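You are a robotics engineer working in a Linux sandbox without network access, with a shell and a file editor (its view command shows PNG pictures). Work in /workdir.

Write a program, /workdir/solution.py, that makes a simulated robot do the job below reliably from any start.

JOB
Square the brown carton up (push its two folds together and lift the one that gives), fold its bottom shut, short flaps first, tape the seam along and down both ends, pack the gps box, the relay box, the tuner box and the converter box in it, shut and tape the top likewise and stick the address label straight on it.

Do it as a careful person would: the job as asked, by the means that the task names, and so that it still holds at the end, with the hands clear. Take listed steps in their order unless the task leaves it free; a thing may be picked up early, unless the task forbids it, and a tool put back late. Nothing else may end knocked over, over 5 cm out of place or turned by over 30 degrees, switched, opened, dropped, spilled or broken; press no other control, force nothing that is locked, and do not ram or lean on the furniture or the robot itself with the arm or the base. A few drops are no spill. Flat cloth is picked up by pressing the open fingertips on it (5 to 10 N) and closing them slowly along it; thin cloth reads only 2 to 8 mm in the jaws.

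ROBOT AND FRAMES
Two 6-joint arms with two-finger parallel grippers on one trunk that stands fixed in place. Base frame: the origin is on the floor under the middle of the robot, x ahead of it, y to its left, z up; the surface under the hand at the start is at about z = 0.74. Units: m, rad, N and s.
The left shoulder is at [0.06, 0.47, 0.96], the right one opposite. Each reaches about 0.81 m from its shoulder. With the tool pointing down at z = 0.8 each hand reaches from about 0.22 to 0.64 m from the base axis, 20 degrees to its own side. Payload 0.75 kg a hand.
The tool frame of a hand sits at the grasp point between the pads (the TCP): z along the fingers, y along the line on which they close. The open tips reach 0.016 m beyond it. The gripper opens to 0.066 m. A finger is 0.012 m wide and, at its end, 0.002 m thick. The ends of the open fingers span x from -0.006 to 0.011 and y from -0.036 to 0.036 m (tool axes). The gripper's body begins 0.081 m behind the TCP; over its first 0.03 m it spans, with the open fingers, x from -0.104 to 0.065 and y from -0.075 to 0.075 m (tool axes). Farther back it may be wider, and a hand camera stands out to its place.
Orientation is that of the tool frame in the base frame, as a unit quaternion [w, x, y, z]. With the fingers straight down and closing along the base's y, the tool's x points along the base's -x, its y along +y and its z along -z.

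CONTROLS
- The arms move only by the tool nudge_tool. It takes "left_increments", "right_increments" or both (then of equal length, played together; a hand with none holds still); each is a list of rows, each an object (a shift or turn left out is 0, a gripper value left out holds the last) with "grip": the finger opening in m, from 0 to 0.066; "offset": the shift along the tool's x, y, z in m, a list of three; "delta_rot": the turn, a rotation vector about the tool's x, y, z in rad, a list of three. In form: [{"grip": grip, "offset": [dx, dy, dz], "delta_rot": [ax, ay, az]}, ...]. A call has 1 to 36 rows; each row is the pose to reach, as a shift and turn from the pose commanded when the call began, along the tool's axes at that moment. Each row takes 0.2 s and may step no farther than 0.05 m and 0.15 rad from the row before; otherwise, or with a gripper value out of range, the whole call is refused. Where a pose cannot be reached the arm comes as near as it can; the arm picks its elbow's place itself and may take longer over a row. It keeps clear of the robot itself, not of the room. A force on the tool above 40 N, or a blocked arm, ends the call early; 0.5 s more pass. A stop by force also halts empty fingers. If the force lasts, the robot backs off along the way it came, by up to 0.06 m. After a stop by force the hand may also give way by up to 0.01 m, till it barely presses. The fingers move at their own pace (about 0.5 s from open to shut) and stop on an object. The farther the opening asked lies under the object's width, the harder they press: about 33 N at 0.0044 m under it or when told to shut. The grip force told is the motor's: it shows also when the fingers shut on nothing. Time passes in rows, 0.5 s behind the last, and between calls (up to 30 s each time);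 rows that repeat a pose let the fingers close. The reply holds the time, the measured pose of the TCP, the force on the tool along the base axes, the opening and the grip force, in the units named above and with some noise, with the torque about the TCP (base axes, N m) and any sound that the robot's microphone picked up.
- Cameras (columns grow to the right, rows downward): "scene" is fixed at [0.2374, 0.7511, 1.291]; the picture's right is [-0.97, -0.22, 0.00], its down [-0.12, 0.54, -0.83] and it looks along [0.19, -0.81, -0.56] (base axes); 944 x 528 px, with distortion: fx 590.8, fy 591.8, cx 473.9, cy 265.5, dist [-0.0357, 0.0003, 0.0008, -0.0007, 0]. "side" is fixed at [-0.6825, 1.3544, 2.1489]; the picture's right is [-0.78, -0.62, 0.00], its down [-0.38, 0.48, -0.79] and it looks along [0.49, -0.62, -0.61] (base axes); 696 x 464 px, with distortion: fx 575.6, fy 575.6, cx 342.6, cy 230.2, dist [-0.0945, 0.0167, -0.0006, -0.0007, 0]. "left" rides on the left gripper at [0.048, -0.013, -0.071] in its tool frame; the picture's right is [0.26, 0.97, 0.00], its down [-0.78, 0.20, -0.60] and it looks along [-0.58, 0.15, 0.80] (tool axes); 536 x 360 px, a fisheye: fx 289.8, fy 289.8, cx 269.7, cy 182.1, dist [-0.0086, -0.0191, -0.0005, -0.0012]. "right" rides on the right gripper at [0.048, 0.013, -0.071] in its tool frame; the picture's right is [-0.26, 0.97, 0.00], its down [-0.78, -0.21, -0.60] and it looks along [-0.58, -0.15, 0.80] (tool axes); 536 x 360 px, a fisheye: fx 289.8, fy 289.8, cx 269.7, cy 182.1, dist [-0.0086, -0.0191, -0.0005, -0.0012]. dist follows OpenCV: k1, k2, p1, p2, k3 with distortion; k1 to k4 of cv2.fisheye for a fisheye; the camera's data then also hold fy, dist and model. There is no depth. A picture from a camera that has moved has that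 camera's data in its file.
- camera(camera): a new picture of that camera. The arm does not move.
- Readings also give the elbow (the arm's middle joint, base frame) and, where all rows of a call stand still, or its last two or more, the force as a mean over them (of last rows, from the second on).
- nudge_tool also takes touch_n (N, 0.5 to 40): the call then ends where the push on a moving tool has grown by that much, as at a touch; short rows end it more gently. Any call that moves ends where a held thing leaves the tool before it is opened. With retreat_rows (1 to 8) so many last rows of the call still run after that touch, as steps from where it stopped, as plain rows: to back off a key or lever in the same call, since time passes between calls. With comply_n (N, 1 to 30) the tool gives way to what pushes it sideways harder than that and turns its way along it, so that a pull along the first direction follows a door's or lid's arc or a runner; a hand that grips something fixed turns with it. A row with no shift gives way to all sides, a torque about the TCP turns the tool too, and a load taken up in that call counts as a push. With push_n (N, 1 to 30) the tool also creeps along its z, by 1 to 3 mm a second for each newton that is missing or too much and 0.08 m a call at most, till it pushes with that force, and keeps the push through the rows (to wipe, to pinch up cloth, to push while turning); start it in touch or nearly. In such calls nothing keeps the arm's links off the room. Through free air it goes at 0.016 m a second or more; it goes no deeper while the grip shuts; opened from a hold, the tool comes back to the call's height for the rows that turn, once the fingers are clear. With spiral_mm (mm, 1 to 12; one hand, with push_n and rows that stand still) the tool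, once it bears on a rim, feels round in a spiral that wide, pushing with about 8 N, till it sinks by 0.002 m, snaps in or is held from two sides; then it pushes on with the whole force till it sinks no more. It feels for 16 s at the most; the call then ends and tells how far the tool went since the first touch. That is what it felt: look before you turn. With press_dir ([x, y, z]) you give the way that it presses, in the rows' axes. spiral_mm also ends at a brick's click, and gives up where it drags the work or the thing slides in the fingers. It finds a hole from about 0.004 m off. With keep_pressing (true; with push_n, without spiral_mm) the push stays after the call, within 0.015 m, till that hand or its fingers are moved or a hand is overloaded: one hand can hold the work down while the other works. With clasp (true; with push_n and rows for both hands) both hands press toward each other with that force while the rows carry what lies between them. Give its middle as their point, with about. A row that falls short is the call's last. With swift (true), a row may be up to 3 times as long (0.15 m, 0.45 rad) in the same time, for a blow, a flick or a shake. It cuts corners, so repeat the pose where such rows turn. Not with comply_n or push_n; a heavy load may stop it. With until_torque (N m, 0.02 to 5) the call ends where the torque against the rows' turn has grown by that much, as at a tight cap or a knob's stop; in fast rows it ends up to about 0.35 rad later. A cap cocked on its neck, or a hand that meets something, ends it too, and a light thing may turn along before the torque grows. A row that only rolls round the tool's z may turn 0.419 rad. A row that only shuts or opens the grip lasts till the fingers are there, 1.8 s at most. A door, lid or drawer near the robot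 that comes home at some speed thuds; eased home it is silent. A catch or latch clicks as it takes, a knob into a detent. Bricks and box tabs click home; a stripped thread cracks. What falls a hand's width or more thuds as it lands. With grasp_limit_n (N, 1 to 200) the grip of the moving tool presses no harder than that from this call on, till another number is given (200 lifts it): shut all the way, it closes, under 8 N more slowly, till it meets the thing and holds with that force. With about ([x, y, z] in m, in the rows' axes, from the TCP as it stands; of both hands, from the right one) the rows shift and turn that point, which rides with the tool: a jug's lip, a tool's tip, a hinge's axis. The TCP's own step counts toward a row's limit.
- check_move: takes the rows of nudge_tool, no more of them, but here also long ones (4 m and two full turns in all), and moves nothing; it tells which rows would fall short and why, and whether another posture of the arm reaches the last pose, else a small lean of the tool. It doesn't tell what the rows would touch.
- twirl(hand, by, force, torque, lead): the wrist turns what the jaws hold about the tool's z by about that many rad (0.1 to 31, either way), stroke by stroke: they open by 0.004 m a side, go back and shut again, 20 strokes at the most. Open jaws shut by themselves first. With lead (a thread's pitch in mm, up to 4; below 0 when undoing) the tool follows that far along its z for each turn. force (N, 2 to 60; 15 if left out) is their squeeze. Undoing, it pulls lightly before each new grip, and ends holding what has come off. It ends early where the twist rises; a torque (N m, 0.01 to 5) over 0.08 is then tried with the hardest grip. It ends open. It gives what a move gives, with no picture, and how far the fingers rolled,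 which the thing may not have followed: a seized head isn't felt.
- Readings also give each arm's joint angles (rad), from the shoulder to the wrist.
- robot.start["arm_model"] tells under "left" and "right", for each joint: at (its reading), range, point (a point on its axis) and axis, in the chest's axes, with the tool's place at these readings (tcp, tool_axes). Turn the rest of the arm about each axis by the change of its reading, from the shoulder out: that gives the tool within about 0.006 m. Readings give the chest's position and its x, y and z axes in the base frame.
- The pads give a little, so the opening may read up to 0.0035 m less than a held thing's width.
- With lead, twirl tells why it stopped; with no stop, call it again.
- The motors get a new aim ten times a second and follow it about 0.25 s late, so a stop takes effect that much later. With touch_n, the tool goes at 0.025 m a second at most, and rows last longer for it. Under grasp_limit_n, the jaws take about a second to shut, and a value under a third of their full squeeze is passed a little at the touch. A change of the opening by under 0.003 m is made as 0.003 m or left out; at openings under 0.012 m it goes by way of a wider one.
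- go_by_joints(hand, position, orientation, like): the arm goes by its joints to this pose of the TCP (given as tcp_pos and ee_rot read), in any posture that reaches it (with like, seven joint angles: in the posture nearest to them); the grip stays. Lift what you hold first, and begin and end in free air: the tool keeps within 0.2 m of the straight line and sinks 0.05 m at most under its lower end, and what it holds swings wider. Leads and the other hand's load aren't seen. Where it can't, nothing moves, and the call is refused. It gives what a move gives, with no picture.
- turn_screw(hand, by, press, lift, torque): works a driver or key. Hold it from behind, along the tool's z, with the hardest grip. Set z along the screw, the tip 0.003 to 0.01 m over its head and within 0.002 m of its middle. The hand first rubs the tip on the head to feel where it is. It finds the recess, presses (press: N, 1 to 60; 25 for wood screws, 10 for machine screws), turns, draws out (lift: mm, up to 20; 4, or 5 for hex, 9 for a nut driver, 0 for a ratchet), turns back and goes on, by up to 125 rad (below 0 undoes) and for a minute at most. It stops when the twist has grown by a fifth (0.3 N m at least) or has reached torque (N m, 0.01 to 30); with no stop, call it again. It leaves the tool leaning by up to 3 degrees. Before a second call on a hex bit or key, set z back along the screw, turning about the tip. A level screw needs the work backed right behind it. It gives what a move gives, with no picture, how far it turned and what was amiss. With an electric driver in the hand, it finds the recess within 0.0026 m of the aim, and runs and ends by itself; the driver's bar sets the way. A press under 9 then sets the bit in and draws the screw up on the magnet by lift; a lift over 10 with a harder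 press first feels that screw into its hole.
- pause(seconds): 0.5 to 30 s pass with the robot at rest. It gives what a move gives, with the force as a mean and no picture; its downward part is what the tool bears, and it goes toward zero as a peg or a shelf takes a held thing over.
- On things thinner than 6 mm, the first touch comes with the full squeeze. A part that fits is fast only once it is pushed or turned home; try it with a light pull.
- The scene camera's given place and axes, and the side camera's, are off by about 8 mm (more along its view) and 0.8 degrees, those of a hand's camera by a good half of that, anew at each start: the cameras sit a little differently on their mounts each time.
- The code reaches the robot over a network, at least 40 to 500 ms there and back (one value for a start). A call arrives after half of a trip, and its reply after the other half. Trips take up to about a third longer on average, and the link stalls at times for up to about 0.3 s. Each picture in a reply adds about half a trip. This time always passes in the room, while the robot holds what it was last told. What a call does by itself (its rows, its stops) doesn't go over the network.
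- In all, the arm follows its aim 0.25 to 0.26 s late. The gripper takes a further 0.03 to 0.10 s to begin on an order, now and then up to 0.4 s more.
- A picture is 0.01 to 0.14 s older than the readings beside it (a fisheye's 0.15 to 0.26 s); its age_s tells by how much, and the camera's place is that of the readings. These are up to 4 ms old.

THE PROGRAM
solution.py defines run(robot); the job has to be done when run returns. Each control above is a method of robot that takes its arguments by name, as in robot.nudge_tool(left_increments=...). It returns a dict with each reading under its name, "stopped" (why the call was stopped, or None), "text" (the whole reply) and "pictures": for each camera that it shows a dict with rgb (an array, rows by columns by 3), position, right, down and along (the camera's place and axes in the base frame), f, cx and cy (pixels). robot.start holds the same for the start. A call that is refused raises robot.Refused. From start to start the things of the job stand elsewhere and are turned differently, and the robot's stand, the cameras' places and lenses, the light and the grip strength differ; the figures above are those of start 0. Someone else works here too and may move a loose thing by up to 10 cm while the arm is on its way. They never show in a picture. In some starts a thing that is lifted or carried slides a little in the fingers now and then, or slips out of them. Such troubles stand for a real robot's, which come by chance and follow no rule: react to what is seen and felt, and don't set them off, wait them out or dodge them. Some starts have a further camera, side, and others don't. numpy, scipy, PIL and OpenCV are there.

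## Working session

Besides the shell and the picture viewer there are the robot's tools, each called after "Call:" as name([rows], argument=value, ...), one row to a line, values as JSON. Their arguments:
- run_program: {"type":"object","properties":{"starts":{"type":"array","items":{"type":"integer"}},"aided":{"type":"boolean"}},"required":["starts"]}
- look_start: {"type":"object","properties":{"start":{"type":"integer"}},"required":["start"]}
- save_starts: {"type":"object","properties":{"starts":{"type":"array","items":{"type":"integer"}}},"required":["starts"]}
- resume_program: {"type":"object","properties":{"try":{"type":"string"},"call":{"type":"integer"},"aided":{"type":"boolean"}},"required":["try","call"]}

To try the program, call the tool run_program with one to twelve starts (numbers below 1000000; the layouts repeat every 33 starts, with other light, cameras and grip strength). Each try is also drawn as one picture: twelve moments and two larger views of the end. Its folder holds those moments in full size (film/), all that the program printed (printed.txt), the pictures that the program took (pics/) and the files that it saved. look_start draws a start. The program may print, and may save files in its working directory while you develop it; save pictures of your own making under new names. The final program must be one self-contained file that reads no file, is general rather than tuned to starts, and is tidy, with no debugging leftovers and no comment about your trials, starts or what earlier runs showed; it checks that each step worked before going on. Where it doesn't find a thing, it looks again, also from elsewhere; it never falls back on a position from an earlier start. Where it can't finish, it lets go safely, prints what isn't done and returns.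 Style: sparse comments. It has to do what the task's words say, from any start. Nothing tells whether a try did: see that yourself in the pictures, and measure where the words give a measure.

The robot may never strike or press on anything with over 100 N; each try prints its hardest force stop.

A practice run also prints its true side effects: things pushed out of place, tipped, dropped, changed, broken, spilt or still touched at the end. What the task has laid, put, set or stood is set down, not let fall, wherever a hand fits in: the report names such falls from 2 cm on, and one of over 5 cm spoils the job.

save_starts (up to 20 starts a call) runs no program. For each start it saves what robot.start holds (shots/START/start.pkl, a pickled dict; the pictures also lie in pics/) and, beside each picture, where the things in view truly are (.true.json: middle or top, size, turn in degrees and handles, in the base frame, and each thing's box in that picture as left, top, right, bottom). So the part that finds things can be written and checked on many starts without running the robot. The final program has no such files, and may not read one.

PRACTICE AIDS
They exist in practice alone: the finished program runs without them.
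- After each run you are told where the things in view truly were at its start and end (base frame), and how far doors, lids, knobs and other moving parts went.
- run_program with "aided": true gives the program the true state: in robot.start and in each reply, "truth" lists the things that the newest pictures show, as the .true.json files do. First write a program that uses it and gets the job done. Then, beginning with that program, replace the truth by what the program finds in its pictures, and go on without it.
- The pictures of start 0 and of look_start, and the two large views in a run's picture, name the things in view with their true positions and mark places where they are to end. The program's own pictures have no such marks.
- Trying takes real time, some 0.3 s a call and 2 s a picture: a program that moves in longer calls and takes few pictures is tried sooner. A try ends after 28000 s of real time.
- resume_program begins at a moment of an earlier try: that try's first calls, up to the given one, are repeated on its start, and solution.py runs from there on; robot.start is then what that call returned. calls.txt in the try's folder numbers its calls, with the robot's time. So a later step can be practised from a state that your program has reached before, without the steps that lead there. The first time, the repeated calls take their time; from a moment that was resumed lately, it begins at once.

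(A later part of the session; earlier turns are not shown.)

View /workdir/v/a.png

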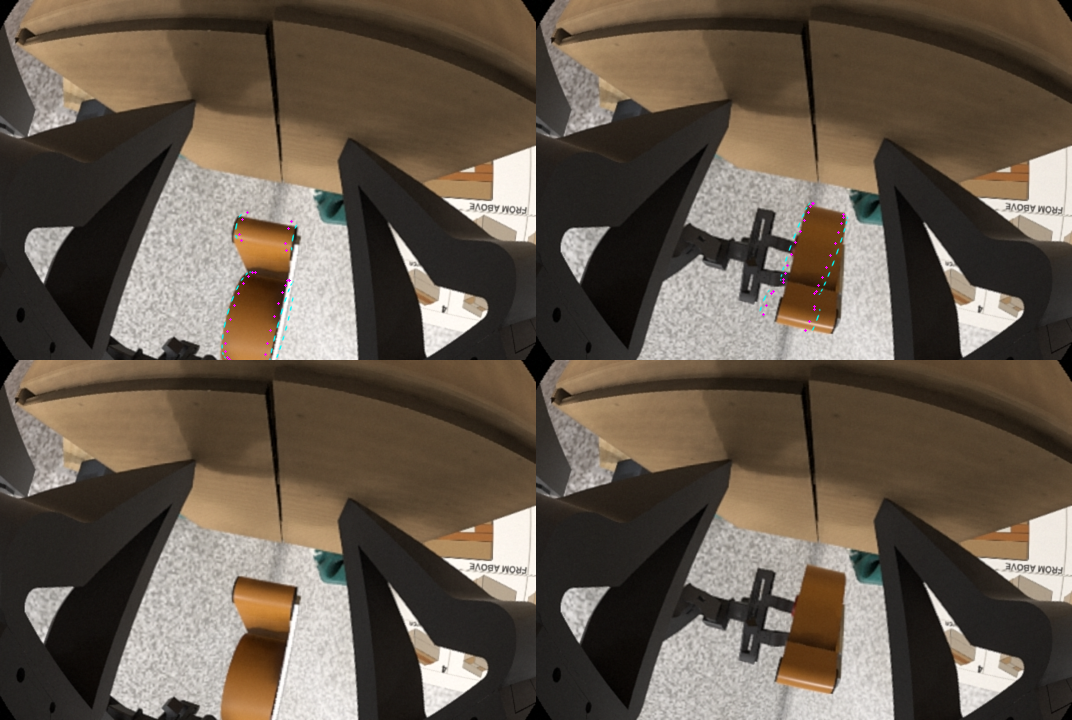

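```bash
cd /workdir && ls -la && wc -l core.py see.py cal.py fit.py model.py job.py aid.py dev.py dry.py && cat go && cat x.py
```

```text
total 644
drwxr-xr-x   7 agent agent   4096 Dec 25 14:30 .
drwxr-xr-x  22 root  root    4096 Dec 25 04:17 ..
-rw-r--r--   1 agent agent   3951 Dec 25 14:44 aid.py
-rw-r--r--   1 agent agent   2650 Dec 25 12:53 aid_old.py
-rw-r--r--   1 agent agent   1157 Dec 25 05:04 an1.py
-rw-r--r--   1 agent agent   1668 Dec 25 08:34 an2.py
-rw-r--r--   1 agent agent   1264 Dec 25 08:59 an3.py
-rw-r--r--   1 agent agent    628 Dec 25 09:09 an4.py
-rw-r--r--   1 agent agent    776 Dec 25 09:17 an5.py
-rw-r--r--   1 agent agent   1726 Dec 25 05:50 ba0.py
-rw-r--r--   1 agent agent   2096 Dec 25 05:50 ba1.py
-rw-r--r--   1 agent agent   2740 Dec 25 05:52 ba2.py
-rw-r--r--   1 agent agent   1122 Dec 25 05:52 ba3.py
-rw-r--r--   1 agent agent   3841 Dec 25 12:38 cal.py
-rw-r--r--   1 agent agent   2028 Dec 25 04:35 cam.py
-rw-r--r--   1 agent agent  13610 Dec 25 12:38 core.py
-rw-r--r--   1 agent agent   6420 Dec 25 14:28 dev.py
-rw-r--r--   1 agent agent   5548 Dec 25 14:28 dry.py
-rw-r--r--   1 agent agent   1396 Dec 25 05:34 e1.py
-rw-r--r--   1 agent agent    998 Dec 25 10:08 e10.py
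-rw-r--r--   1 agent agent   1258 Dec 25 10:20 e11.py
-rw-r--r--   1 agent agent    189 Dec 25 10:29 e12.py
-rw-r--r--   1 agent agent   2671 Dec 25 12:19 e13.py
-rw-r--r--   1 agent agent    933 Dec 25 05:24 e2.py
-rw-r--r--   1 agent agent   1507 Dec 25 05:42 e3.py
-rw-r--r--   1 agent agent   3204 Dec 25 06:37 e4.py
-rw-r--r--   1 agent agent   3183 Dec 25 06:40 e5.py
-rw-r--r--   1 agent agent   1376 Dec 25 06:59 e6.py
-rw-r--r--   1 agent agent    196 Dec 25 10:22 e7.py
-rw-r--r--   1 agent agent    556 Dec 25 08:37 e8.py
-rw-r--r--   1 agent agent   1600 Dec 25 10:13 e9.py
-rw-r--r--   1 agent agent   7520 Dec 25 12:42 fit.py
-rw-r--r--   1 agent agent    529 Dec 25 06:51 fv.py
-rwxr-xr-x   1 agent agent    486 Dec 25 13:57 go
-rw-r--r--   1 agent agent    463 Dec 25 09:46 insp.py
-rw-r--r--   1 agent agent  30100 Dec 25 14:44 job.py
-rw-r--r--   1 agent agent  28938 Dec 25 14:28 job_132.py
-rw-r--r--   1 agent agent  26178 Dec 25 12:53 job_old.py
-rw-r--r--   1 agent agent   2657 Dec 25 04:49 kin.py
-rw-r--r--   1 agent agent    584 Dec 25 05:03 lay.py
-rw-r--r--   1 agent agent 128670 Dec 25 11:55 layouts.pkl
-rwxr-xr-x   1 agent agent    238 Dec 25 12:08 lg
-rw-r--r--   1 agent agent   4137 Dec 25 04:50 lib0.py
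-rw-r--r--   1 agent agent   7367 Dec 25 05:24 lib1.py
-rw-r--r--   1 agent agent    679 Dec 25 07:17 lp.py
-rw-r--r--   1 agent agent    158 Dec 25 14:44 main.py
-rwxr-xr-x   1 agent agent     48 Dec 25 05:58 mk
-rw-r--r--   1 agent agent   1240 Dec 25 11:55 mklay.py
-rw-r--r--   1 agent agent   8364 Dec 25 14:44 model.py
-rw-r--r--   1 agent agent    690 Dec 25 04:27 mont.py
-rw-r--r--   1 agent agent    725 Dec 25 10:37 off.py
-rw-r--r--   1 agent agent   2745 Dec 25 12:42 ol.py
drwxr-xr-x   2 agent agent   4096 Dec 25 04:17 pics
-rw-r--r--   1 agent agent    302 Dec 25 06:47 pl.py
-rw-r--r--   1 agent agent    708 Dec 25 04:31 pv.py
-rw-r--r--   1 agent agent    969 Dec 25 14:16 q.py
drwxr-xr-x 173 agent agent   4096 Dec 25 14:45 runs
-rw-r--r--   1 agent agent   2535 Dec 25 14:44 see.py
drwxr-xr-x  35 agent agent   4096 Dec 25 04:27 shots
-rw-r--r--   1 agent agent  76755 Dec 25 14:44 solution.py
-rw-r--r--   1 agent agent   3152 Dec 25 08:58 st1.py
-rw-r--r--   1 agent agent   3062 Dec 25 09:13 st2.py
-rw-r--r--   1 agent agent   6654 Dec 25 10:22 st3.py
-rw-r--r--   1 agent agent   2427 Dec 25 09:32 st4.py
-rw-r--r--   1 agent agent   1912 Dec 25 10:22 st5.py
drwxr-xr-x   3 agent agent   4096 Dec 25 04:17 start0
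-rw-r--r--   1 agent agent   1111 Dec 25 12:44 t1.py
-rw-r--r--   1 agent agent    855 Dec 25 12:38 t2.py
-rw-r--r--   1 agent agent    656 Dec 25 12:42 t3.py
-rw-r--r--   1 agent agent   1334 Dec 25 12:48 t4.py
-rw-r--r--   1 agent agent   1083 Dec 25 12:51 t5.py
-rw-r--r--   1 agent agent    595 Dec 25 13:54 t6.py
-rw-r--r--   1 agent agent    277 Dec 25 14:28 t7.py
-rw-r--r--   1 agent agent    488 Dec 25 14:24 t8.py
-rwxr-xr-x   1 agent agent    207 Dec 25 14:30 tl
drwxr-xr-x   2 agent agent   4096 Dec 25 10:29 v
-rw-r--r--   1 agent agent    256 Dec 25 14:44 x.py
-rw-r--r--   1 agent agent   1520 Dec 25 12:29 zc.py
  348 core.py
   52 see.py
   80 cal.py
  136 fit.py
  175 model.py
  638 job.py
   49 aid.py
  125 dev.py
   73 dry.py
 1676 total
#!/bin/bash
# go            -> whole job;   go RUN CALL 'python code' -> resume
if [ -z "$1" ]; then cat > main.py <<X
@safe
def run(robot):
    b = Bot(Spy(robot))
    for step in STEPS[:${N:-99}]: step(b); show(b, '== ' + step.__name__)
X
else cat > main.py <<X
@safe
def run(robot):
    b = resumed(robot, '$1', $2)
    $3
    for step in STEPS[${4:-99}:${N:-99}]: step(b); show(b, '== ' + step.__name__)
X
fi
./mk see.py cal.py fit.py model.py ${EYES:-aid.py} job.py ${X:-} main.py
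def exp(b, rim, end):
    b.move(speed=0.05, left=astride(shifted(b.carton, UP * rim), 0.003, 24))
    fetch_gun(b); tape(b, rim, 'shut ' + end); return_gun(b); inspect(b, {"taped " + end: b.carton, "tucked " + end: b.carton}); b.rim = rim; check_views(b)
```

```bash
cd /workdir && cat core.py
```

```text
from collections import namedtuple
from functools import partial
from itertools import combinations, product

import cv2
import numpy as np
from numpy.linalg import norm
from scipy.optimize import least_squares
from scipy.spatial.transform import Rotation

HANDS = ("left", "right")
UP = np.array([0.0, 0.0, 1.0])


class Failed(Exception):
    pass


class Stopped(Failed):
    pass


# ---------------------------------------------------------------- geometry

def vec(*a):
    return np.array(a, float)


def unit(v):
    return v / norm(v, axis=-1, keepdims=True)


def wrap(deg, period=360):
    return (deg + period / 2) % period - period / 2


def cos(deg):
    return np.cos(np.radians(deg))


def sin(deg):
    return np.sin(np.radians(deg))


def rot(v):
    return cv2.Rodrigues(np.asarray(v, float))[0]


def rotvec(R):
    return Rotation.from_matrix(R).as_rotvec()


def Rx(deg):
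    c, s = cos(deg), sin(deg)
    return np.array([[1, 0, 0], [0, c, -s], [0, s, c]])


def Ry(deg):
    c, s = cos(deg), sin(deg)
    return np.array([[c, 0, s], [0, 1, 0], [-s, 0, c]])


def Rz(deg):
    c, s = cos(deg), sin(deg)
    return np.array([[c, -s, 0], [s, c, 0], [0, 0, 1]])


def pose(p=(0, 0, 0), R=np.eye(3)):
    T = np.eye(4)
    T[:3, :3], T[:3, 3] = R, p
    return T


def inv(T):
    return pose(-T[:3, :3].T @ T[:3, 3], T[:3, :3].T)


def apply(T, points):
    return np.asarray(points, float) @ T[:3, :3].T + T[:3, 3]


def shifted(T, d):
    return pose(T[:3, 3] + d, T[:3, :3])


def heading(v):
    return np.degrees(np.arctan2(v[1], v[0]))


def blend(A, B, t):
    Ra = A[:3, :3]
    return pose(A[:3, 3] * (1 - t) + B[:3, 3] * t, Ra @ rot(rotvec(Ra.T @ B[:3, :3]) * t))


def gap(A, B):
    return norm(A[:3, 3] - B[:3, 3]), norm(rotvec(A[:3, :3].T @ B[:3, :3]))


def pointing(azimuth, pitch, roll=0):
    """Tool attitude; at roll 0 the jaws close level and the camera is underneath."""
    return Rz(azimuth) @ Ry(pitch + 90) @ Rz(roll)


def tips_at(p, R, side=0.0):
    """Tool pose that puts the finger ends, or a point `side` along the jaws from them, at p."""
    return pose(p - R @ vec(0, side, TIP), R)


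# -------------------------------------------------------------- kinematics

SIDE = {"left": -1, "right": 1}
SHOULDER = {"left": vec(0.06, 0.47, 0.96), "right": vec(0.06, -0.47, 0.96)}
UPPER, FORE, HAND = np.hypot(0.3, 0.05955), 0.3, 0.1997
CRANK = np.arctan2(0.05955, 0.3)
LOW = vec(-3.05, -1.81, 0.04, -3.05, -1.83, -3.05)
HIGH = vec(3.05, 1.22, 3.10, 3.05, 2.19, 3.05)
TIP, OPEN = 0.016, 0.066
# How the soft joints come to rest beside their aim: a fixed part, and a part for each N m of the arm's weight.
SAG = np.array([[0, 3.2, 3.3, 0, -1, 0], [0, 1.38, 0.91, 10, 8, 0]]) / 1000
DRAG = np.array([[2, 2.7, 3.7, 1.8, 2.4, 2], [0, 0.93, 0.71, 1.4, 2.2, 6]]) / 1000
STIFF = vec(70, 240, 225, 80, 190, 10)
NO_PUSH = np.zeros(3)


def forward(hand, q):
    s, d = SIDE[hand], np.degrees(q)
    waist = Rz(s * d[0])
    elbow = SHOULDER[hand] + UPPER * waist @ vec(np.sin(q[1] + CRANK), 0, np.cos(q[1] + CRANK))
    fore = waist @ Ry(d[1] + d[2] - 90)
    R = fore @ Rx(s * d[3]) @ Ry(d[4]) @ Rx(s * d[5]) @ Ry(90)
    return pose(elbow + FORE * fore[:, 0] + HAND * R[:, 2], R)


def inverse(hand, T, flip=1):
    s, R = SIDE[hand], T[:3, :3]
    w = T[:3, 3] - HAND * R[:, 2] - SHOULDER[hand]
    d = norm(w)
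    if not 0.08 < d < UPPER + FORE - 0.002:
        return None
    yaw = np.arctan2(w[1], w[0])
    q1 = np.arccos(w[2] / d) - np.arccos((UPPER ** 2 + d * d - FORE ** 2) / (2 * UPPER * d)) - CRANK
    q2 = np.pi + CRANK - np.arccos((UPPER ** 2 + FORE ** 2 - d * d) / (2 * UPPER * FORE))
    M = (Rz(np.degrees(yaw)) @ Ry(np.degrees(q1 + q2) - 90)).T @ R @ Ry(-90)
    return vec(s * yaw, q1, q2, s * np.arctan2(flip * M[1, 0], -flip * M[2, 0]),
               flip * np.arccos(np.clip(M[0, 0], -1, 1)), s * np.arctan2(flip * M[0, 1], flip * M[0, 2]))


def jacobian(hand, q, point):
    """How a point that rides with the tool moves with each joint."""
    def tips(q):
        return apply(forward(hand, q), point)
    return np.column_stack([(tips(q + d) - tips(q - d)) / 2e-4 for d in 1e-4 * np.eye(6)])


def own_weight(hand, q):
    upper, fore = 6.3 * np.sin(q[1] + CRANK), 2.9 * np.sin(q[1] + q[2])
    return vec(0, upper + fore, fore, 0, 0, 0) - 9.3 * jacobian(hand, q, (0, 0, -0.11))[2]


class Arm:
    """One arm. Poses are true ones: the readings corrected by `offsets` and `shift`."""

    def __init__(self, hand):
        self.hand = hand
        self.offsets, self.shift = np.zeros(6), np.zeros(3)
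        self.trim, self.slip, self.push = np.zeros(6), np.zeros(6), NO_PUSH
        self.working, self.burden, self.grip = vec(0, 0, TIP), None, OPEN
        self.mount = self.read = self.aim = self.sent = self.width = self.force = None

    def true_pose(self, q):
        return shifted(forward(self.hand, q + self.offsets), self.shift)

    def postures(self, T, flip=0):
        found = [inverse(self.hand, shifted(T, -self.shift), f) for f in ((flip,) if flip else (1, -1))]
        found = [q - self.offsets for q in found if q is not None]
        return [q for q in found if np.all(q > LOW + 0.02) and np.all(q < HIGH - 0.02)]

    def need(self, T, near=(0, 0, 0, 0, 0, 0), flip=0):
        found = self.postures(T, flip)
        if not found:
            raise Failed("the %s hand cannot reach %s" % (self.hand, T[:3, 3].round(3)))
        return min(found, key=lambda q: norm(q - near))

    def follow(self, T, last):
        """The next joints on a path. Where the wrist is nearly straight, the attitude yields a little."""
        q = self.need(T, last)
        if np.abs(q - last).max() < 0.2:
            return q

        def miss(x):
            D = inv(T) @ self.true_pose(x)
            return np.r_[D[:3, 3] + (D[:3, :3] - np.eye(3)) @ self.working, 0.03 * rotvec(D[:3, :3]), 0.002 * (x - last)]
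        fit = least_squares(miss, np.clip(last, LOW + 0.02, HIGH - 0.02), bounds=(LOW, HIGH), max_nfev=8)
        if norm(fit.fun[:6]) > 0.005:
            raise Failed("the %s wrist would pass its limit" % self.hand)
        return fit.x

    @property
    def at(self):
        return self.true_pose(self.read)

    @property
    def goal(self):
        return self.true_pose(self.aim)

    @property
    def lag(self):
        return self.goal[:3, 3] - self.at[:3, 3]

    def command(self, q, push=NO_PUSH):
        """The pose to send so that the arm stands at q and bears on the work with `push`."""
        self.slip = np.clip(self.slip + (q - self.aim) / 0.004, -1, 1)
        self.aim, self.push = q, push
        torque = jacobian(self.hand, q, self.working).T @ push if push.any() else 0
        if self.burden:
            weight, centre = self.burden
            torque = torque + jacobian(self.hand, q, centre)[2] * weight
        weight = own_weight(self.hand, q)
        drag = (DRAG[0] + DRAG[1] * np.abs(weight - torque)) * self.slip
        return forward(self.hand, q - SAG[0] - SAG[1] * weight + drag + self.trim + torque / STIFF)


Way = namedtuple("Way", "pose grip push", defaults=(None, NO_PUSH))


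class Bot:
    def __init__(self, robot):
        self.robot = robot
        self.arm = {h: Arm(h) for h in HANDS}
        self.left, self.right = self.arm["left"], self.arm["right"]
        self.take(robot.start)
        for h in HANDS:
            self.sync(h)

    def take(self, reply):
        self.reply = reply
        for h, arm in self.arm.items():
            arm.read = np.delete(reply[h + "_joint angles"], 2)
            arm.width = reply[h + "_gripper_width"]
            arm.force = np.array(reply[h + "_ft_force"])

    def sync(self, hand):
        """Rows count from the commanded pose, so give the arm a known one where it stands."""
        self.jump(hand, self.arm[hand].read)

    def jump(self, hand, q):
        arm = self.arm[hand]
        arm.aim, arm.slip, arm.trim = arm.read, np.zeros(6), np.zeros(6)
        arm.sent = arm.command(q)
        x, y, z, w = Rotation.from_matrix(arm.sent[:3, :3]).as_quat().tolist()
        self.take(self.robot.go_by_joints(hand=hand, position=arm.sent[:3, 3].tolist(), orientation=[w, x, y, z],
                                          like=np.insert(q, 2, 0).tolist()))

    def play(self, rows, **options):
        """rows: for each hand, equally many (joints, grip, push)."""
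        for first in range(0, len(next(iter(rows.values()))), 36):
            call = {}
            for h, part in rows.items():
                arm, base = self.arm[h], inv(self.arm[h].sent)
                call[h + "_increments"] = out = []
                for q, grip, push in part[first:first + 36]:
                    arm.sent = arm.command(q, push)
                    step = base @ arm.sent
                    out.append({"offset": step[:3, 3].tolist(), "delta_rot": rotvec(step[:3, :3]).tolist()})
                    if grip is not None and grip != arm.grip:
                        out[-1]["grip"] = arm.grip = float(np.clip(grip, 0, OPEN))
            self.take(self.robot.nudge_tool(**call, **options))
            why = self.reply["stopped"] or next((k for k in self.reply if "out of reach" in k), None)
            if why:
                for h in rows:
                    self.sync(h)
                raise Stopped(why)
        for h in rows:
            arm = self.arm[h]
            if abs(arm.aim[3] - arm.read[3]) > 1:
                arm.aim = arm.need(arm.goal, arm.read)

    def swing(self, flips={}, **paths):
        """Through free air, joint by joint; flips may tell for a hand which way its wrist is to bend."""
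        for speed in (0.17, 0.1, 0.06):
            try:
                return self.move(speed, True, flips, **paths)
            except Stopped:
                if speed < 0.1:
                    raise

    def move(self, speed=0.17, by_joints=False, flips={}, hold=1, squeeze=None, **paths):
        """Each hand gets a pose, a Way or a list of them; the hands pass their waypoints together."""
        paths = {h: [w if isinstance(w, Way) else Way(w) for w in (p if isinstance(p, list) else [p])]
                 for h, p in paths.items()}
        rows = {h: [(self.arm[h].aim, self.arm[h].grip, self.arm[h].push)] for h in paths}
        for k in range(max(map(len, paths.values()))):
            ends = {h: p[min(k, len(p) - 1)] for h, p in paths.items()}
            far, turn = np.max([gap(self.arm[h].true_pose(rows[h][-1][0]), w.pose) for h, w in ends.items()], axis=0)
            steps = 12 if by_joints else 1 + int(max(far / 0.02, turn / 0.06))
            legs = {h: self.leg(self.arm[h], rows[h][-1][0], w.pose, steps, by_joints, flips.get(h, 0))
                    for h, w in ends.items()}
            clock = np.cumsum([0, *np.max([self.pace(self.arm[h], legs[h], speed) for h in paths], axis=0)])
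            n = max(1, int(clock[-1] + 0.95)) + max(int(norm(w.push - rows[h][-1][2]) / 3) for h, w in ends.items())
            for h, w in ends.items():
                _, grip, push = rows[h][-1]
                wider = 0 if w.grip is None else w.grip - grip
                for t in np.arange(1, n + 1) / n:
                    q = vec(*(np.interp(t * clock[-1], clock, joint) for joint in legs[h].T))
                    rows[h].append((q, grip + wider * t, push + (w.push - push) * t))
        self.play({h: r[1:] + r[-1:] * hold for h, r in rows.items()}, **({"grasp_limit_n": squeeze} if squeeze else {}))

    @staticmethod
    def leg(arm, q, T, steps, by_joints, flip):
        if by_joints:
            qs = np.linspace(q, arm.need(T, q / 3, flip), steps + 1)
            tips = np.array([forward(arm.hand, q)[:3, 3] for q in qs]) - SHOULDER[arm.hand]
            dip = np.linspace(tips[0, 2], tips[-1, 2], steps + 1) - tips[:, 2]
            qs[:, 1] -= np.maximum(dip, 0) / norm(tips[:, :2], axis=1)
            return qs
        qs, start = [q], arm.true_pose(q)
        for k in range(steps):
            qs.append(arm.follow(blend(start, T, (k + 1) / steps), qs[-1]))
        return np.array(qs)

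    @staticmethod
    def pace(arm, qs, speed):
        """Rows for each step of a leg. Far out the arm droops, and must go slowly so as not to count as blocked."""
        Ts = np.array([forward(arm.hand, q) for q in qs])
        far, turn = np.transpose([gap(a, b) for a, b in zip(Ts, Ts[1:])])
        rise = np.diff(Ts[:, 2, 3]) / (far + 1e-9)
        droop = vec(*(own_weight(arm.hand, q)[1] for q in qs[1:])) ** 2 * (0.00023 if arm.burden else 0.00016)
        speed = np.clip((0.053 - droop * (0.6 + 0.4 * rise)) / 0.25, 0.02, speed)
        return np.max([far / (0.2 * speed), turn / 0.11, np.abs(np.diff(qs, axis=0)).max(1) / 0.2], axis=0) + 1e-6

    def settle(self, *hands, tol=0.001):
        """In free air, trim away what is left between aim and reading."""
        for _ in range(2):
            arms = [self.arm[h] for h in hands if norm(self.arm[h].lag) > tol]
            for arm in arms:
                arm.trim = np.clip(arm.trim + 0.8 * (arm.aim - arm.read), -0.03, 0.03)
            if arms:
                self.play({arm.hand: [(arm.aim, None, NO_PUSH)] * 2 for arm in arms})

    def bear(self, hand, push, reach=0.02):
        """Press on what the hand touches, following it by up to `reach` where it gives way."""
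        arm, way, gone = self.arm[hand], unit(push), 0.0
        for _ in range(4):
            step = min(-arm.lag @ way, reach - gone)
            if abs(step) < 0.001 and np.allclose(arm.push, push):
                break
            gone += step
            self.move(speed=0.05, **{hand: Way(shifted(arm.goal, way * step), push=push)})
```

```bash
cd /workdir && sed -n 1,420p job.py
```

```text
# ----------------------------------------------------------------- looking

def vantage(hand, spot, back=0.17, turn=0):
    """The tool's pose that puts a spot in the middle of what its camera sees past the fingers."""
    way = (spot - SHOULDER[hand])[:2]
    back, azimuth = np.clip(back, norm(way) - 0.5, norm(way) - 0.22), heading(way) + turn * SIDE[hand]
    return tips_at(spot + Rz(azimuth) @ vec(-back, 0, 0.21), pointing(azimuth, 24 + heading((back + 0.07, 0.28))))


def rise(b, spot, *hands, back=0.17, turn=0):
    b.swing(flips=dict.fromkeys(hands, 1), **{h: Way(vantage(h, spot, back, turn), OPEN) for h in hands})


def check_views(b):
    spot = apply(b.carton, (0, 0, 0.1))
    b.swing(flips=dict.fromkeys(HANDS, 1), **{h: Way(vantage(h, apply(b.carton, (0, -SIDE[h] * 0.05, b.rim - 0.03)), 0.17, t), OPEN) for h, t in (("left", 0), ("right", 50))})
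    look(b, *HANDS)


def seek(b, hopes, *hands, back=0.17, turn=35):
    """Looks from above, and then from elsewhere, until one of the hopes is seen."""
    spot = middle(*next(iter(hopes.items())))
    for farther, higher, aside in ((0, 0, 0), (0.04, 0.04, 15), (0.08, 0.02, -12)):
        rise(b, spot + UP * higher, *hands, back=back + farther, turn=aside)
        name, F = find(look(b, *hands), hopes, 0.13 + farther, turn + 500 * farther)
        if name:
            return name, F
    raise Failed("the %s is not to be seen" % next(iter(hopes)))


def approach(b, name, near, hands, stance, turn=35):
    """Takes a stance over a thing and looks again from there, as it may have been moved meanwhile."""
    for _ in range(4):
        near = seek(b, {name: near}, *hands, turn=turn)[1]
        stance(near)
        seen = find(look(b, *hands), {name: near}, 0.012, 5)[1]
        if seen is not None:
            return seen
        b.move(**{h: shifted(b.arm[h].goal, UP * 0.06) for h in hands})
    raise Failed("the %s does not stay where it was seen" % name)


def inspect(b, hopes, hands=HANDS, back=0.17):
    """Finds the carton, and tells in which of the states it is."""
    state, b.carton = seek(b, hopes, *hands, back=back)
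    show(b, 'seen ' + state)  #D
    return state


def advance(b, before, after, step, tries=3):
    """Repeats a step until the carton is seen in the state that it leads to."""
    for attempt in range(tries):
        expected = step(attempt)
        if inspect(b, {after: expected, before: b.carton}) == after:
            return
    raise Failed("no %s came of the %s" % (after, before))


def clearance(discs, F, low, high):
    local = apply(inv(F), discs * vec(1, 1, 0))[:, :2]
    return (norm(local - np.clip(local, low, high), axis=1) - discs[:, 2]).min()


def together(ways):
    return {h: [way[h] for way in ways] for h in HANDS}


# ---------------------------------------------------------------- squaring

CORNER = vec(0.0105, 0, TIP)


def corner_at(F, p, R, side=0.0, grip=0, push=NO_PUSH):
    """Puts the camera-side corner of the finger ends at p; all in the frame F."""
    return Way(F @ pose(vec(*p) - R @ (CORNER + vec(0, side, 0)), R), grip, F[:3, :3] @ push)


def room_for_flat(discs):
    """Where the flat carton lies well in reach with room for a finger at each fold."""
    def merit(place):
        x, y, yaw = place
        F = pose((x, y, TABLE), Rz(yaw))
        room = min(clearance(discs, F, (-0.126, -0.26), (0.126, 0.11)), clearance(discs, F, (-0.02, -0.3), (0.02, 0.13)))
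        return min(room, 0.012) - 0.15 * abs(x - 0.445) - 0.05 * abs(y - 0.03) - 0.0004 * abs(yaw)
    x, y, yaw = max(product(np.arange(0.425, 0.49, 0.01), np.arange(-0.06, 0.1, 0.005), range(-12, 20, 4)), key=merit)
    return pose((x, y, TABLE), Rz(yaw))


def hover(b, ways):
    """Brings the hands over the flat carton, and follows it if it is then not seen there."""
    for _ in range(4):
        b.swing(flips=dict.fromkeys(HANDS, 1), **{h: way._replace(grip=OPEN) for h, way in ways(b.carton).items()})
        seen = find(look(b, *HANDS), {"flat carton": b.carton}, 0.012, 4)[1]
        if seen is not None:
            b.carton = seen
            return seen
        inspect(b, {"flat carton": b.carton})
    raise Failed("the flat carton does not stay where it was seen")


def drag(b, goal):
    def fingers(F, z, press=0):
        return {h: Way(F @ tips_at(vec(0, y, z), pointing(90 * SIDE[h], 81, 180)), 0, -UP * press)
                for h, y in (("left", 0.08), ("right", -0.2))}
    for _ in range(3):
        far, turn = gap(b.carton, goal)
        if far < 0.012 and turn < 0.06:
            return
        C = hover(b, lambda F: fingers(F, 0.13))
        beyond = shifted(goal, 0.008 * unit(goal[:3, 3] - C[:3, 3]))
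        b.move(**fingers(C, 0.03))
        b.move(speed=0.05, **together([fingers(C, 0.01), fingers(C, 0.008, 7)]))
        b.move(speed=0.07, **together([fingers(beyond, 0.008, 7), fingers(goal, 0.008, 7), fingers(goal, 0.012)]))
        show(b, 'dragged')  #D
        b.move(**fingers(goal, 0.06))
        inspect(b, {"flat carton": goal})


def square(b, attempt):
    """The left hand stops one fold while the right pushes the other and leads it up and over."""
    drag(b, room_for_flat(b.discs))
    left, right, foot = b.left, b.right, 0.012

    def stop(F, y, z, pitch=78.5, push=NO_PUSH):
        return corner_at(F, (0, y, z), pointing(-90, pitch, 180), push=push)

    # The hand leans so that, with one finger on the table, the other meets the fold just under its upper layer.
    def lead(F, y, z, pitch=78, push=NO_PUSH):
        return corner_at(F, (0.005, y, z), Ry((-9.5, -11, -8)[attempt % 3]) @ pointing(90, pitch, 170), foot, 0.02, push)

    def corner(arm):
        return apply(inv(C) @ arm.at, CORNER + vec(0, foot * (arm is right), 0))

    def arc(a, force, slid=0.0, pitch=78, slant=1.0, up=0.0):
        return lead(C, y + 0.15 * (1 - cos(a)) - slid, z + 0.15 * sin(a) - 0.005 + 0.003 * min(a / 45, 1) + up, pitch,
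                    vec(0, cos(a * slant), -sin(a * slant)) * force)

    def back(a, force, slid, pitch, up=0.0):
        return stop(C, 0.116 - slid - up * cos(a), 0.007 + up * sin(a), pitch, vec(0, -force, 0))

    def roof(a, force=0, up=0.0):
        return corner_at(C, (0, -0.15 * cos(a) - slid, low + 0.012 + 0.15 * sin(a) + up), pointing(-70, 60, 180), push=-UP * force)

    def span():
        return norm(corner(right) - corner(left))

    C = hover(b, lambda F: dict(left=stop(F, 0.116, 0.13), right=lead(F, -0.268, 0.13)))
    b.move(left=stop(C, 0.116, 0.02), right=lead(C, -0.268, 0.025))
    b.move(speed=0.04, left=stop(C, 0.116, 0, push=-UP * 6), right=lead(C, -0.268, 0.006, push=-UP * 4))
    for h, force in zip(HANDS, (6, 4)):
        b.bear(h, -UP * force, 0.008)
    low, z = corner(left)[2], corner(right)[2]
    b.move(speed=0.03, right=[lead(C, -0.268, z + 0.002), lead(C, -0.25, z + 0.002, push=vec(0, 3, 0))]); show(b, 'close up low %.1f touch %.1f up %.1f' % (low * 1000, z * 1000, (corner(right)[2] - z) * 1000))
    b.move(speed=0.03, right=lead(C, corner(right)[1], z, push=vec(0, 4, -4)))
    (_, y, z), flat = corner(right), span(); show(b, 'down %.1f y %.0f span %.0f' % (z * 1000, y * 1000, flat * 1000))
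    b.move(speed=0.025, right=[lead(C, y, z, push=vec(0, 8, -1)), arc(12, 8, slant=0)]); show(b, 'lift %.1f' % ((flat - span()) * 1000))
    for a in (12, 28) if flat - span() < 0.018 else ():
        if a == 12:
            flat = span()
        b.move(speed=0.04, hold=2, right=arc(a, 20, slant=0.5), left=stop(C, 0.116, low, push=vec(0, -8.4, -5)))
        show(b, 'push %.1f' % ((flat - span()) * 1000))  #D
    if not 0.006 < flat - span() < 0.018 and not DRY:
        b.move(speed=0.05, right=lead(C, y - 0.004, z + 0.008), left=stop(C, 0.118, 0.006))
        b.move(right=lead(C, y - 0.004, 0.12), left=stop(C, 0.118, 0.12))
        return C @ pose((0.1255, 0, 0))
    slid = np.clip(C[1, 3] + 0.045, 0, 0.12)
    b.move(speed=0.06, right=[arc(30, 7), arc(40, 7, slid / 3), arc(50, 7, slid / 1.5), arc(60, 8, slid, 77), arc(72, 12, slid, 75), arc(84, 17, slid, 75)],
           left=[back(30, 6, 0, 75), back(40, 7, slid / 3, 73), back(50, 7, slid / 1.5, 73), back(60, 7, slid, 70), back(72, 6, slid, 64, 0.005),
                 back(84, 4, slid, 57, 0.02)]); show(b, 'arc84')

    # The creases spring back, so the left hand presses the walls on well past upright.
    b.move(speed=0.1, left=stop(C, 0.15 - slid, 0.05, 57), right=arc(96, 17, slid, 75)); show(b, 'arc96')
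    b.move(left=[stop(C, 0.175 - slid, 0.19, 57), roof(96, up=0.025)])
    b.move(speed=0.06, left=[roof(96), roof(96, 15)]); show(b, 'roof')
    b.move(speed=0.06, left=[roof(104, 15), roof(112, 15)], right=[arc(104, 14, slid, 75), arc(112, 8, slid, 75)]); show(b, 'arc108')
    b.move(right=[arc(110, 0, slid, 75), arc(100, 0, slid + 0.06, 75, up=0.08)])
    b.move(speed=0.08, hold=15, left=[roof(124, 10), roof(135, 6)]); show(b, 'arc135')
    b.move(speed=0.08, left=[roof(135), roof(120, up=0.005), roof(100, up=0.03)])
    b.move(left=roof(110, up=0.08))
    return C @ pose((0.1255, -slid, 0))


# ----------------------------------------------------------------- turning

def pinch(K, pitch, grip=None, back=0.0, press=0):
    """Both hands at the short flaps."""
    R = pointing(0, pitch)
    return {h: Way(K @ pose(vec(0, -SIDE[h] * 0.11, 0) - back * R[:, 2], R), grip, -UP * press) for h in HANDS}


def stand_up(b, goal, length):
    """Takes the lying carton by its near short flaps and turns it up over its far edge."""
    start, end = b.carton, goal @ pose((-0.078, 0, 0))

    def flaps(F, tilt):
        return F @ pose(Ry(tilt) @ vec(-length, 0, 0.078))

    def carried(t):
        F = shifted(blend(start, end, np.clip(1.25 * t - 0.25, 0, 1)), UP * 0.025 * min(1, 4 * t))
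        return pinch(flaps(F, (105 - low) * t), low + (105 - low) * t)

    # The flatter the hands begin, the farther they can turn it; near the robot its platform is in their way.
    lying = flaps(start, 0)
    low = np.interp(lying[0, 3] - 0.11 * abs(lying[1, 0]), (0.28, 0.32), (46, 31))
    b.swing(**pinch(shifted(lying, UP * 0.1), 48, 0.05, 0.07))
    b.move(**pinch(lying, 48, back=0.05))
    b.settle(*HANDS)
    b.move(speed=0.08, **together([pinch(lying, 48, back=0.01), pinch(lying, low)]))
    b.move(hold=5, squeeze=20, **pinch(lying, low, 0)); show(b, 'pinched %.1f %.1f low %d' % (b.left.width * 1000, b.right.width * 1000, low))
    b.move(speed=0.1, **together([carried(t) for t in np.arange(1, 9) / 8])); show(b, 'carried')
    b.move(speed=0.04, **pinch(flaps(end, 105 - low), 105, press=4)); show(b, 'foot')
    b.move(speed=0.06, squeeze=8, **together([pinch(flaps(end, tilt), pitch, press=4) for tilt, pitch in
                                               zip(np.linspace(105 - low, 90, 4), (105, 104, 100, 94))])); show(b, 'rolled')
    b.move(**pinch(flaps(end, 90), 92))
    b.move(hold=3, squeeze=200, **pinch(flaps(end, 90), 88, 0.04))
    b.move(**pinch(flaps(end, 90), 70, back=0.06))
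    return goal


def swivel(b, yaw):
    """Turns the standing carton on the spot, between open fingers at its short walls."""
    start = b.carton
    goal = pose(start[:3, 3], Rz(yaw))

    def cage(F, half, z=0.14, squeeze=0):
        return {h: corner_at(F, (0, -s * half, z), pointing(90 * s, 45), grip=OPEN, push=vec(0, s * squeeze, 0))
                for h, s in SIDE.items()}
    b.swing(**cage(start, 0.14, 0.22))
    b.move(**cage(start, 0.13))
    b.move(speed=0.06, **together([cage(blend(start, goal, t), 0.11, squeeze=3) for t in (0, 0, 0.33, 0.67, 1)] + [cage(goal, 0.14)]))
    b.move(**cage(goal, 0.15, 0.22))
    return goal


def lay_down(b):
    """Clasps the standing carton between the finger ends, about which it swings on to its side."""
    if heading(b.carton[:3, 0]) > 25:
        inspect(b, {"taped bottom": swivel(b, 12)})
    start, end = b.carton @ pose((0.078, 0, 0)), pose((0.325, -0.04, TABLE), Rz(5))

    def clasp(F, tilt, lift=0.0, half=0.112, squeeze=0.0, press=0.0):
        K, ways = F @ pose(Ry(tilt) @ vec(-0.125, 0, 0.1315) + UP * lift), {}
        for h, s in SIDE.items():
            R = Ry(min(tilt, 60) - 15) @ pointing(90 * s, 8)
            ways[h] = Way(K @ pose(vec(0, -s * half, 0) - R @ vec(-0.0055, 0, TIP), R), 0, s * squeeze * K[:3, 1] - UP * press)
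        return ways

    b.swing(flips={"left": -1, "right": 1}, **clasp(start, 0, 0.12, 0.15))
    b.move(**clasp(start, 0, 0, 0.135))
    b.settle(*HANDS)
    b.move(speed=0.05, **together([clasp(start, 0), clasp(start, 0, squeeze=8)])); show(b, 'clasped')
    b.move(speed=0.1, **together([clasp(blend(start, end, t), 62 * t, 0.02, squeeze=8) for t in np.linspace(0, 1, 6)])); show(b, 'turned')
    b.move(speed=0.06, **together([clasp(end, a, squeeze=6, press=1.5) for a in (62, 72, 81, 90)]))
    b.move(speed=0.05, **together([clasp(end, 90), clasp(end, 90, half=0.14)]))
    b.move(**clasp(end, 90, 0.13, 0.16))
    return end @ pose((0.18, 0, 0))


def carry(b, goal, rim):
    def flaps(F, up=0.0, grip=None, back=0.0):
        K = F @ pose((0.012, 0, rim + 0.0575 + up))
        return {h: pinch(K, 74 - 12 * s, grip, back)[h] for h, s in SIDE.items()}
    start = b.carton
    b.swing(**flaps(start, 0.01, 0.04, 0.05))
    b.settle(*HANDS)
    b.move(speed=0.08, **together([flaps(start, back=0.04), flaps(start)]))
    b.move(hold=5, squeeze=20, **flaps(start, grip=0)); show(b, 'pinched %.1f %.1f' % (b.left.width * 1000, b.right.width * 1000))
    b.move(speed=0.08, **together([flaps(blend(start, goal, t), 0.015) for t in np.linspace(0, 1, 4)]))
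    b.move(speed=0.05, **flaps(goal))
    b.move(hold=3, squeeze=200, **flaps(goal, grip=0.04))
    b.move(**flaps(goal, back=0.045))
    return goal


# ----------------------------------------------------------------- folding

SPAN = 0.052
HOLD = pose((0, 0.065, 0), Rz(-30))


def fold_shorts(b, rim):
    """Both at once, so that the carton stays put, and so far in that they spring back to level."""
    B = shifted(b.carton, UP * rim)

    def shorts(a, r, force=0.0, up=0.0):
        y, z = 0.11 - r * sin(a) + 0.002 * cos(a), -0.0035 + r * cos(a) + 0.002 * sin(a) + up
        pitch, skew = np.interp(a, (100, 150), (42, 70)), np.interp(a, (42, 90), (25, 0))
        return {h: corner_at(B, (0, -s * y, z), pointing(azimuth, pitch), push=vec(0, s * cos(a), -sin(a)) * force)
                for (h, s), azimuth in zip(SIDE.items(), (-90, 90 - skew))}

    # Until the flaps brace it, the carton buckles sideways under a slow push; so it begins briskly and high up.
    b.swing(**shorts(-35, 0.09, up=0.07))
    b.move(**shorts(-36, 0.072))
    b.settle(*HANDS)
    b.move(**together([shorts(a, np.interp(a, (16, 60, 90, 150), (0.06, 0.05, 0.05, 0.025)), np.interp(a, (-10, 16, 90, 155), (0, 2.9, 4, 9)))
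                       for a in (-10, 16, 42, *range(60, 141, 15), 155)])); show(b, 'shorts in')
    b.take(b.robot.pause(seconds=12))
    b.move(**together([shorts(120, 0.03), shorts(80, 0.047), shorts(20, 0.11), shorts(0, 0.14)]))
    return b.carton


def astride(B, z, force=0):
    """The left hand's open fingers, one on each long flap, with its camera looking along the seam."""
    return corner_at(B, (0, 0.06, z), pointing(-102, 40), 0, SPAN, -UP * force)


def fold_longs(b, rim):
    """Each hand hooks one long flap down; the left then holds both."""
    B = shifted(b.carton, UP * rim)

    def longs(a, force=0.0, up=0.0, out=0.0):
        slope, lap = min(18, 90 - a), np.interp(a, (0, 70), (0.02, 0.035))
        x = 0.075 - 0.075 * sin(a) + 0.002 * cos(a) + lap * cos(slope)
        z = 0.075 * cos(a) + 0.002 * sin(a) - lap * sin(slope) + up
        return {h: corner_at(B @ pose(R=Rz(turn)), (x, -0.06 - out, z), pointing(60, 24), 0.002,
                             push=vec(-sin(slope), 0, -cos(slope)) * force) for h, turn in (("left", 180), ("right", 0))}

    b.swing(flips={"left": -1}, **longs(0, up=0.05, out=0.015))
    b.move(**longs(0, up=0.015))
    b.settle(*HANDS)
    for part in (((0, 2), (10, 5), (22, 7)), ((35, 7), (50, 6)), ((65, 6), (80, 9), (90, 12))):
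        b.move(speed=0.08, **together([longs(a, force) for a, force in part]))
    show(b, '90')  #D
    near = (-SPAN / 2 - 0.002, 0, 0.003)
    b.move(speed=0.08, left=[corner_at(B @ HOLD, near, pointing(-90, *turn), push=-UP * 11) for turn in ((35, 0), (38, 12))])
    b.move(speed=0.02, left=corner_at(B @ HOLD, near, pointing(-90, 38, 12), near[0], SPAN, -UP * 11))
    b.move(speed=0.05, left=[astride(B, 0.003, 12), astride(B, 0.003, 24)])
    b.move(right=[longs(90, up=0.02)["right"], longs(90, up=0.08, out=0.04)["right"]]); show(b, 'held %.1f' % (b.left.lag[2] * 1000))
    return b.carton


# ------------------------------------------------------------------ taping

def gun_turn(azimuth, dip, up=90):
    return Rz(azimuth) @ Ry(dip) @ Rx(up)


def rolled(home, t):
    """The gun is too heavy to be lifted lying, so it is drawn near and rolled up on its nose first."""
    R = gun_turn(heading(home[:3, 0]) - 25 * t * t, 55 * t ** 0.8, 8 + 82 * t)
    flat, place = abs(R[2, 2]), home[:2, 3]
    place = place + (np.clip(place, (0, -0.42), (0.63, 0)) - place) * min(t / 0.3, 1)
    return pose((*place, TABLE + 0.029 * flat + 0.0125 * np.sqrt(1 - flat ** 2)), R)


def hanging(home):
    return pose(rolled(home, 1)[:3, 3] + vec(-0.08, 0, 0.11), gun_turn(-50, 90))


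def over_gun(home, up=0.0):
    return home @ GRASP @ pose(R=Rx(8)) @ pose((0, 0, -up))


def fetch_gun(b):
    right = b.right

    def stance(F):
        b.swing(flips={"right": -1}, right=over_gun(F, 0.18))
        b.move(right=Way(over_gun(F, 0.1), 0.055))
        b.settle("right")
    b.gun = approach(b, "tape gun", b.gun, ["right"], stance)
    b.move(speed=0.08, right=over_gun(b.gun))
    b.move(hold=5, squeeze=200, right=Way(right.goal, 0)); show(b, 'gripped %.1f %.1f' % (right.width * 1000, b.reply['right_gripper_force']))
    b.move(speed=0.1, right=[rolled(b.gun, t) @ GRASP for t in (0.05, 0.15, 0.3, 0.45, 0.6, 0.75, 0.9, 1)])
    right.trim, right.burden, right.working = np.zeros(6), (3.5, apply(inv(GRASP), (-0.115, 0.05, 0))), inv(GRASP)[:3, 3]
    b.held = GRASP
    b.move(right=hanging(b.gun) @ GRASP); show(b, 'gun up')


def return_gun(b):
    right = b.right
    b.move(right=[hanging(b.gun) @ b.held, shifted(rolled(b.gun, 1), UP * 0.03) @ b.held])
    b.move(speed=0.06, right=shifted(rolled(b.gun, 1), UP * 0.002) @ b.held)
    right.burden, right.working = None, vec(0, 0, TIP)
    b.move(speed=0.1, right=[rolled(b.gun, t) @ b.held for t in (0.9, 0.75, 0.6, 0.45, 0.3, 0.15, 0.05, 0)]); show(b, 'lying', ['right'])
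    b.move(speed=0.05, hold=3, right=Way(shifted(right.goal, -UP * 0.002), 0.055))
    b.move(right=[right.goal @ pose((0, 0, -0.06)), over_gun(b.gun, 0.18)])
    rise(b, middle("tape gun", b.gun), "right")


def heard(b, sound):
    return str(b.reply.get("heard", "")).count(sound)


def sight(b, shut, *ways):
    """With the right hand in each of these ways, sees how the seam runs and how the gun lies to it."""
    views = []
    for way in ways:
        b.move(speed=0.1, right=way)
        views += look(b, "left")
        seen = find(views[-1:], {shut: b.carton}, 0.012, 4)[1] if way is ways[0] else None
        if seen is not None:
            D = inv(b.carton) @ seen
            b.carton = b.carton @ pose((D[0, 3], 0, 0), D[:3, :3])
        views[-1].base = b.right.at
    b.held = find_held(views, b.held)


def tape(b, rim, shut):
    """Up the right end, along the seam and down the left end, where the blade cuts it."""
    right = b.right

    def lid():
        return shifted(b.carton, UP * rim)

    def roller(y, z, dip, along=0.0, up=0.0):
        return Way(lid() @ pose((0, y, z), gun_turn(-90, dip)) @ b.held, push=lid()[:3, :3] @ vec(0, along, up))

    def aside(x, y, z, force=0):
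        return corner_at(lid(), (x, y, z), pointing(-135, 35), push=-UP * force)

    def stick(y, z, dip):
        """Presses harder until the tape is heard to take; harder than need be would twist the gun in the grip."""
        for force in (2.5, 4, 5.5, 7):
            b.move(speed=0.03, right=roller(y, z, dip, -force * np.sign(y))); say('stick %.1f' % force)
            if heard(b, "rip"):
                break
        return max(force, 4)
```

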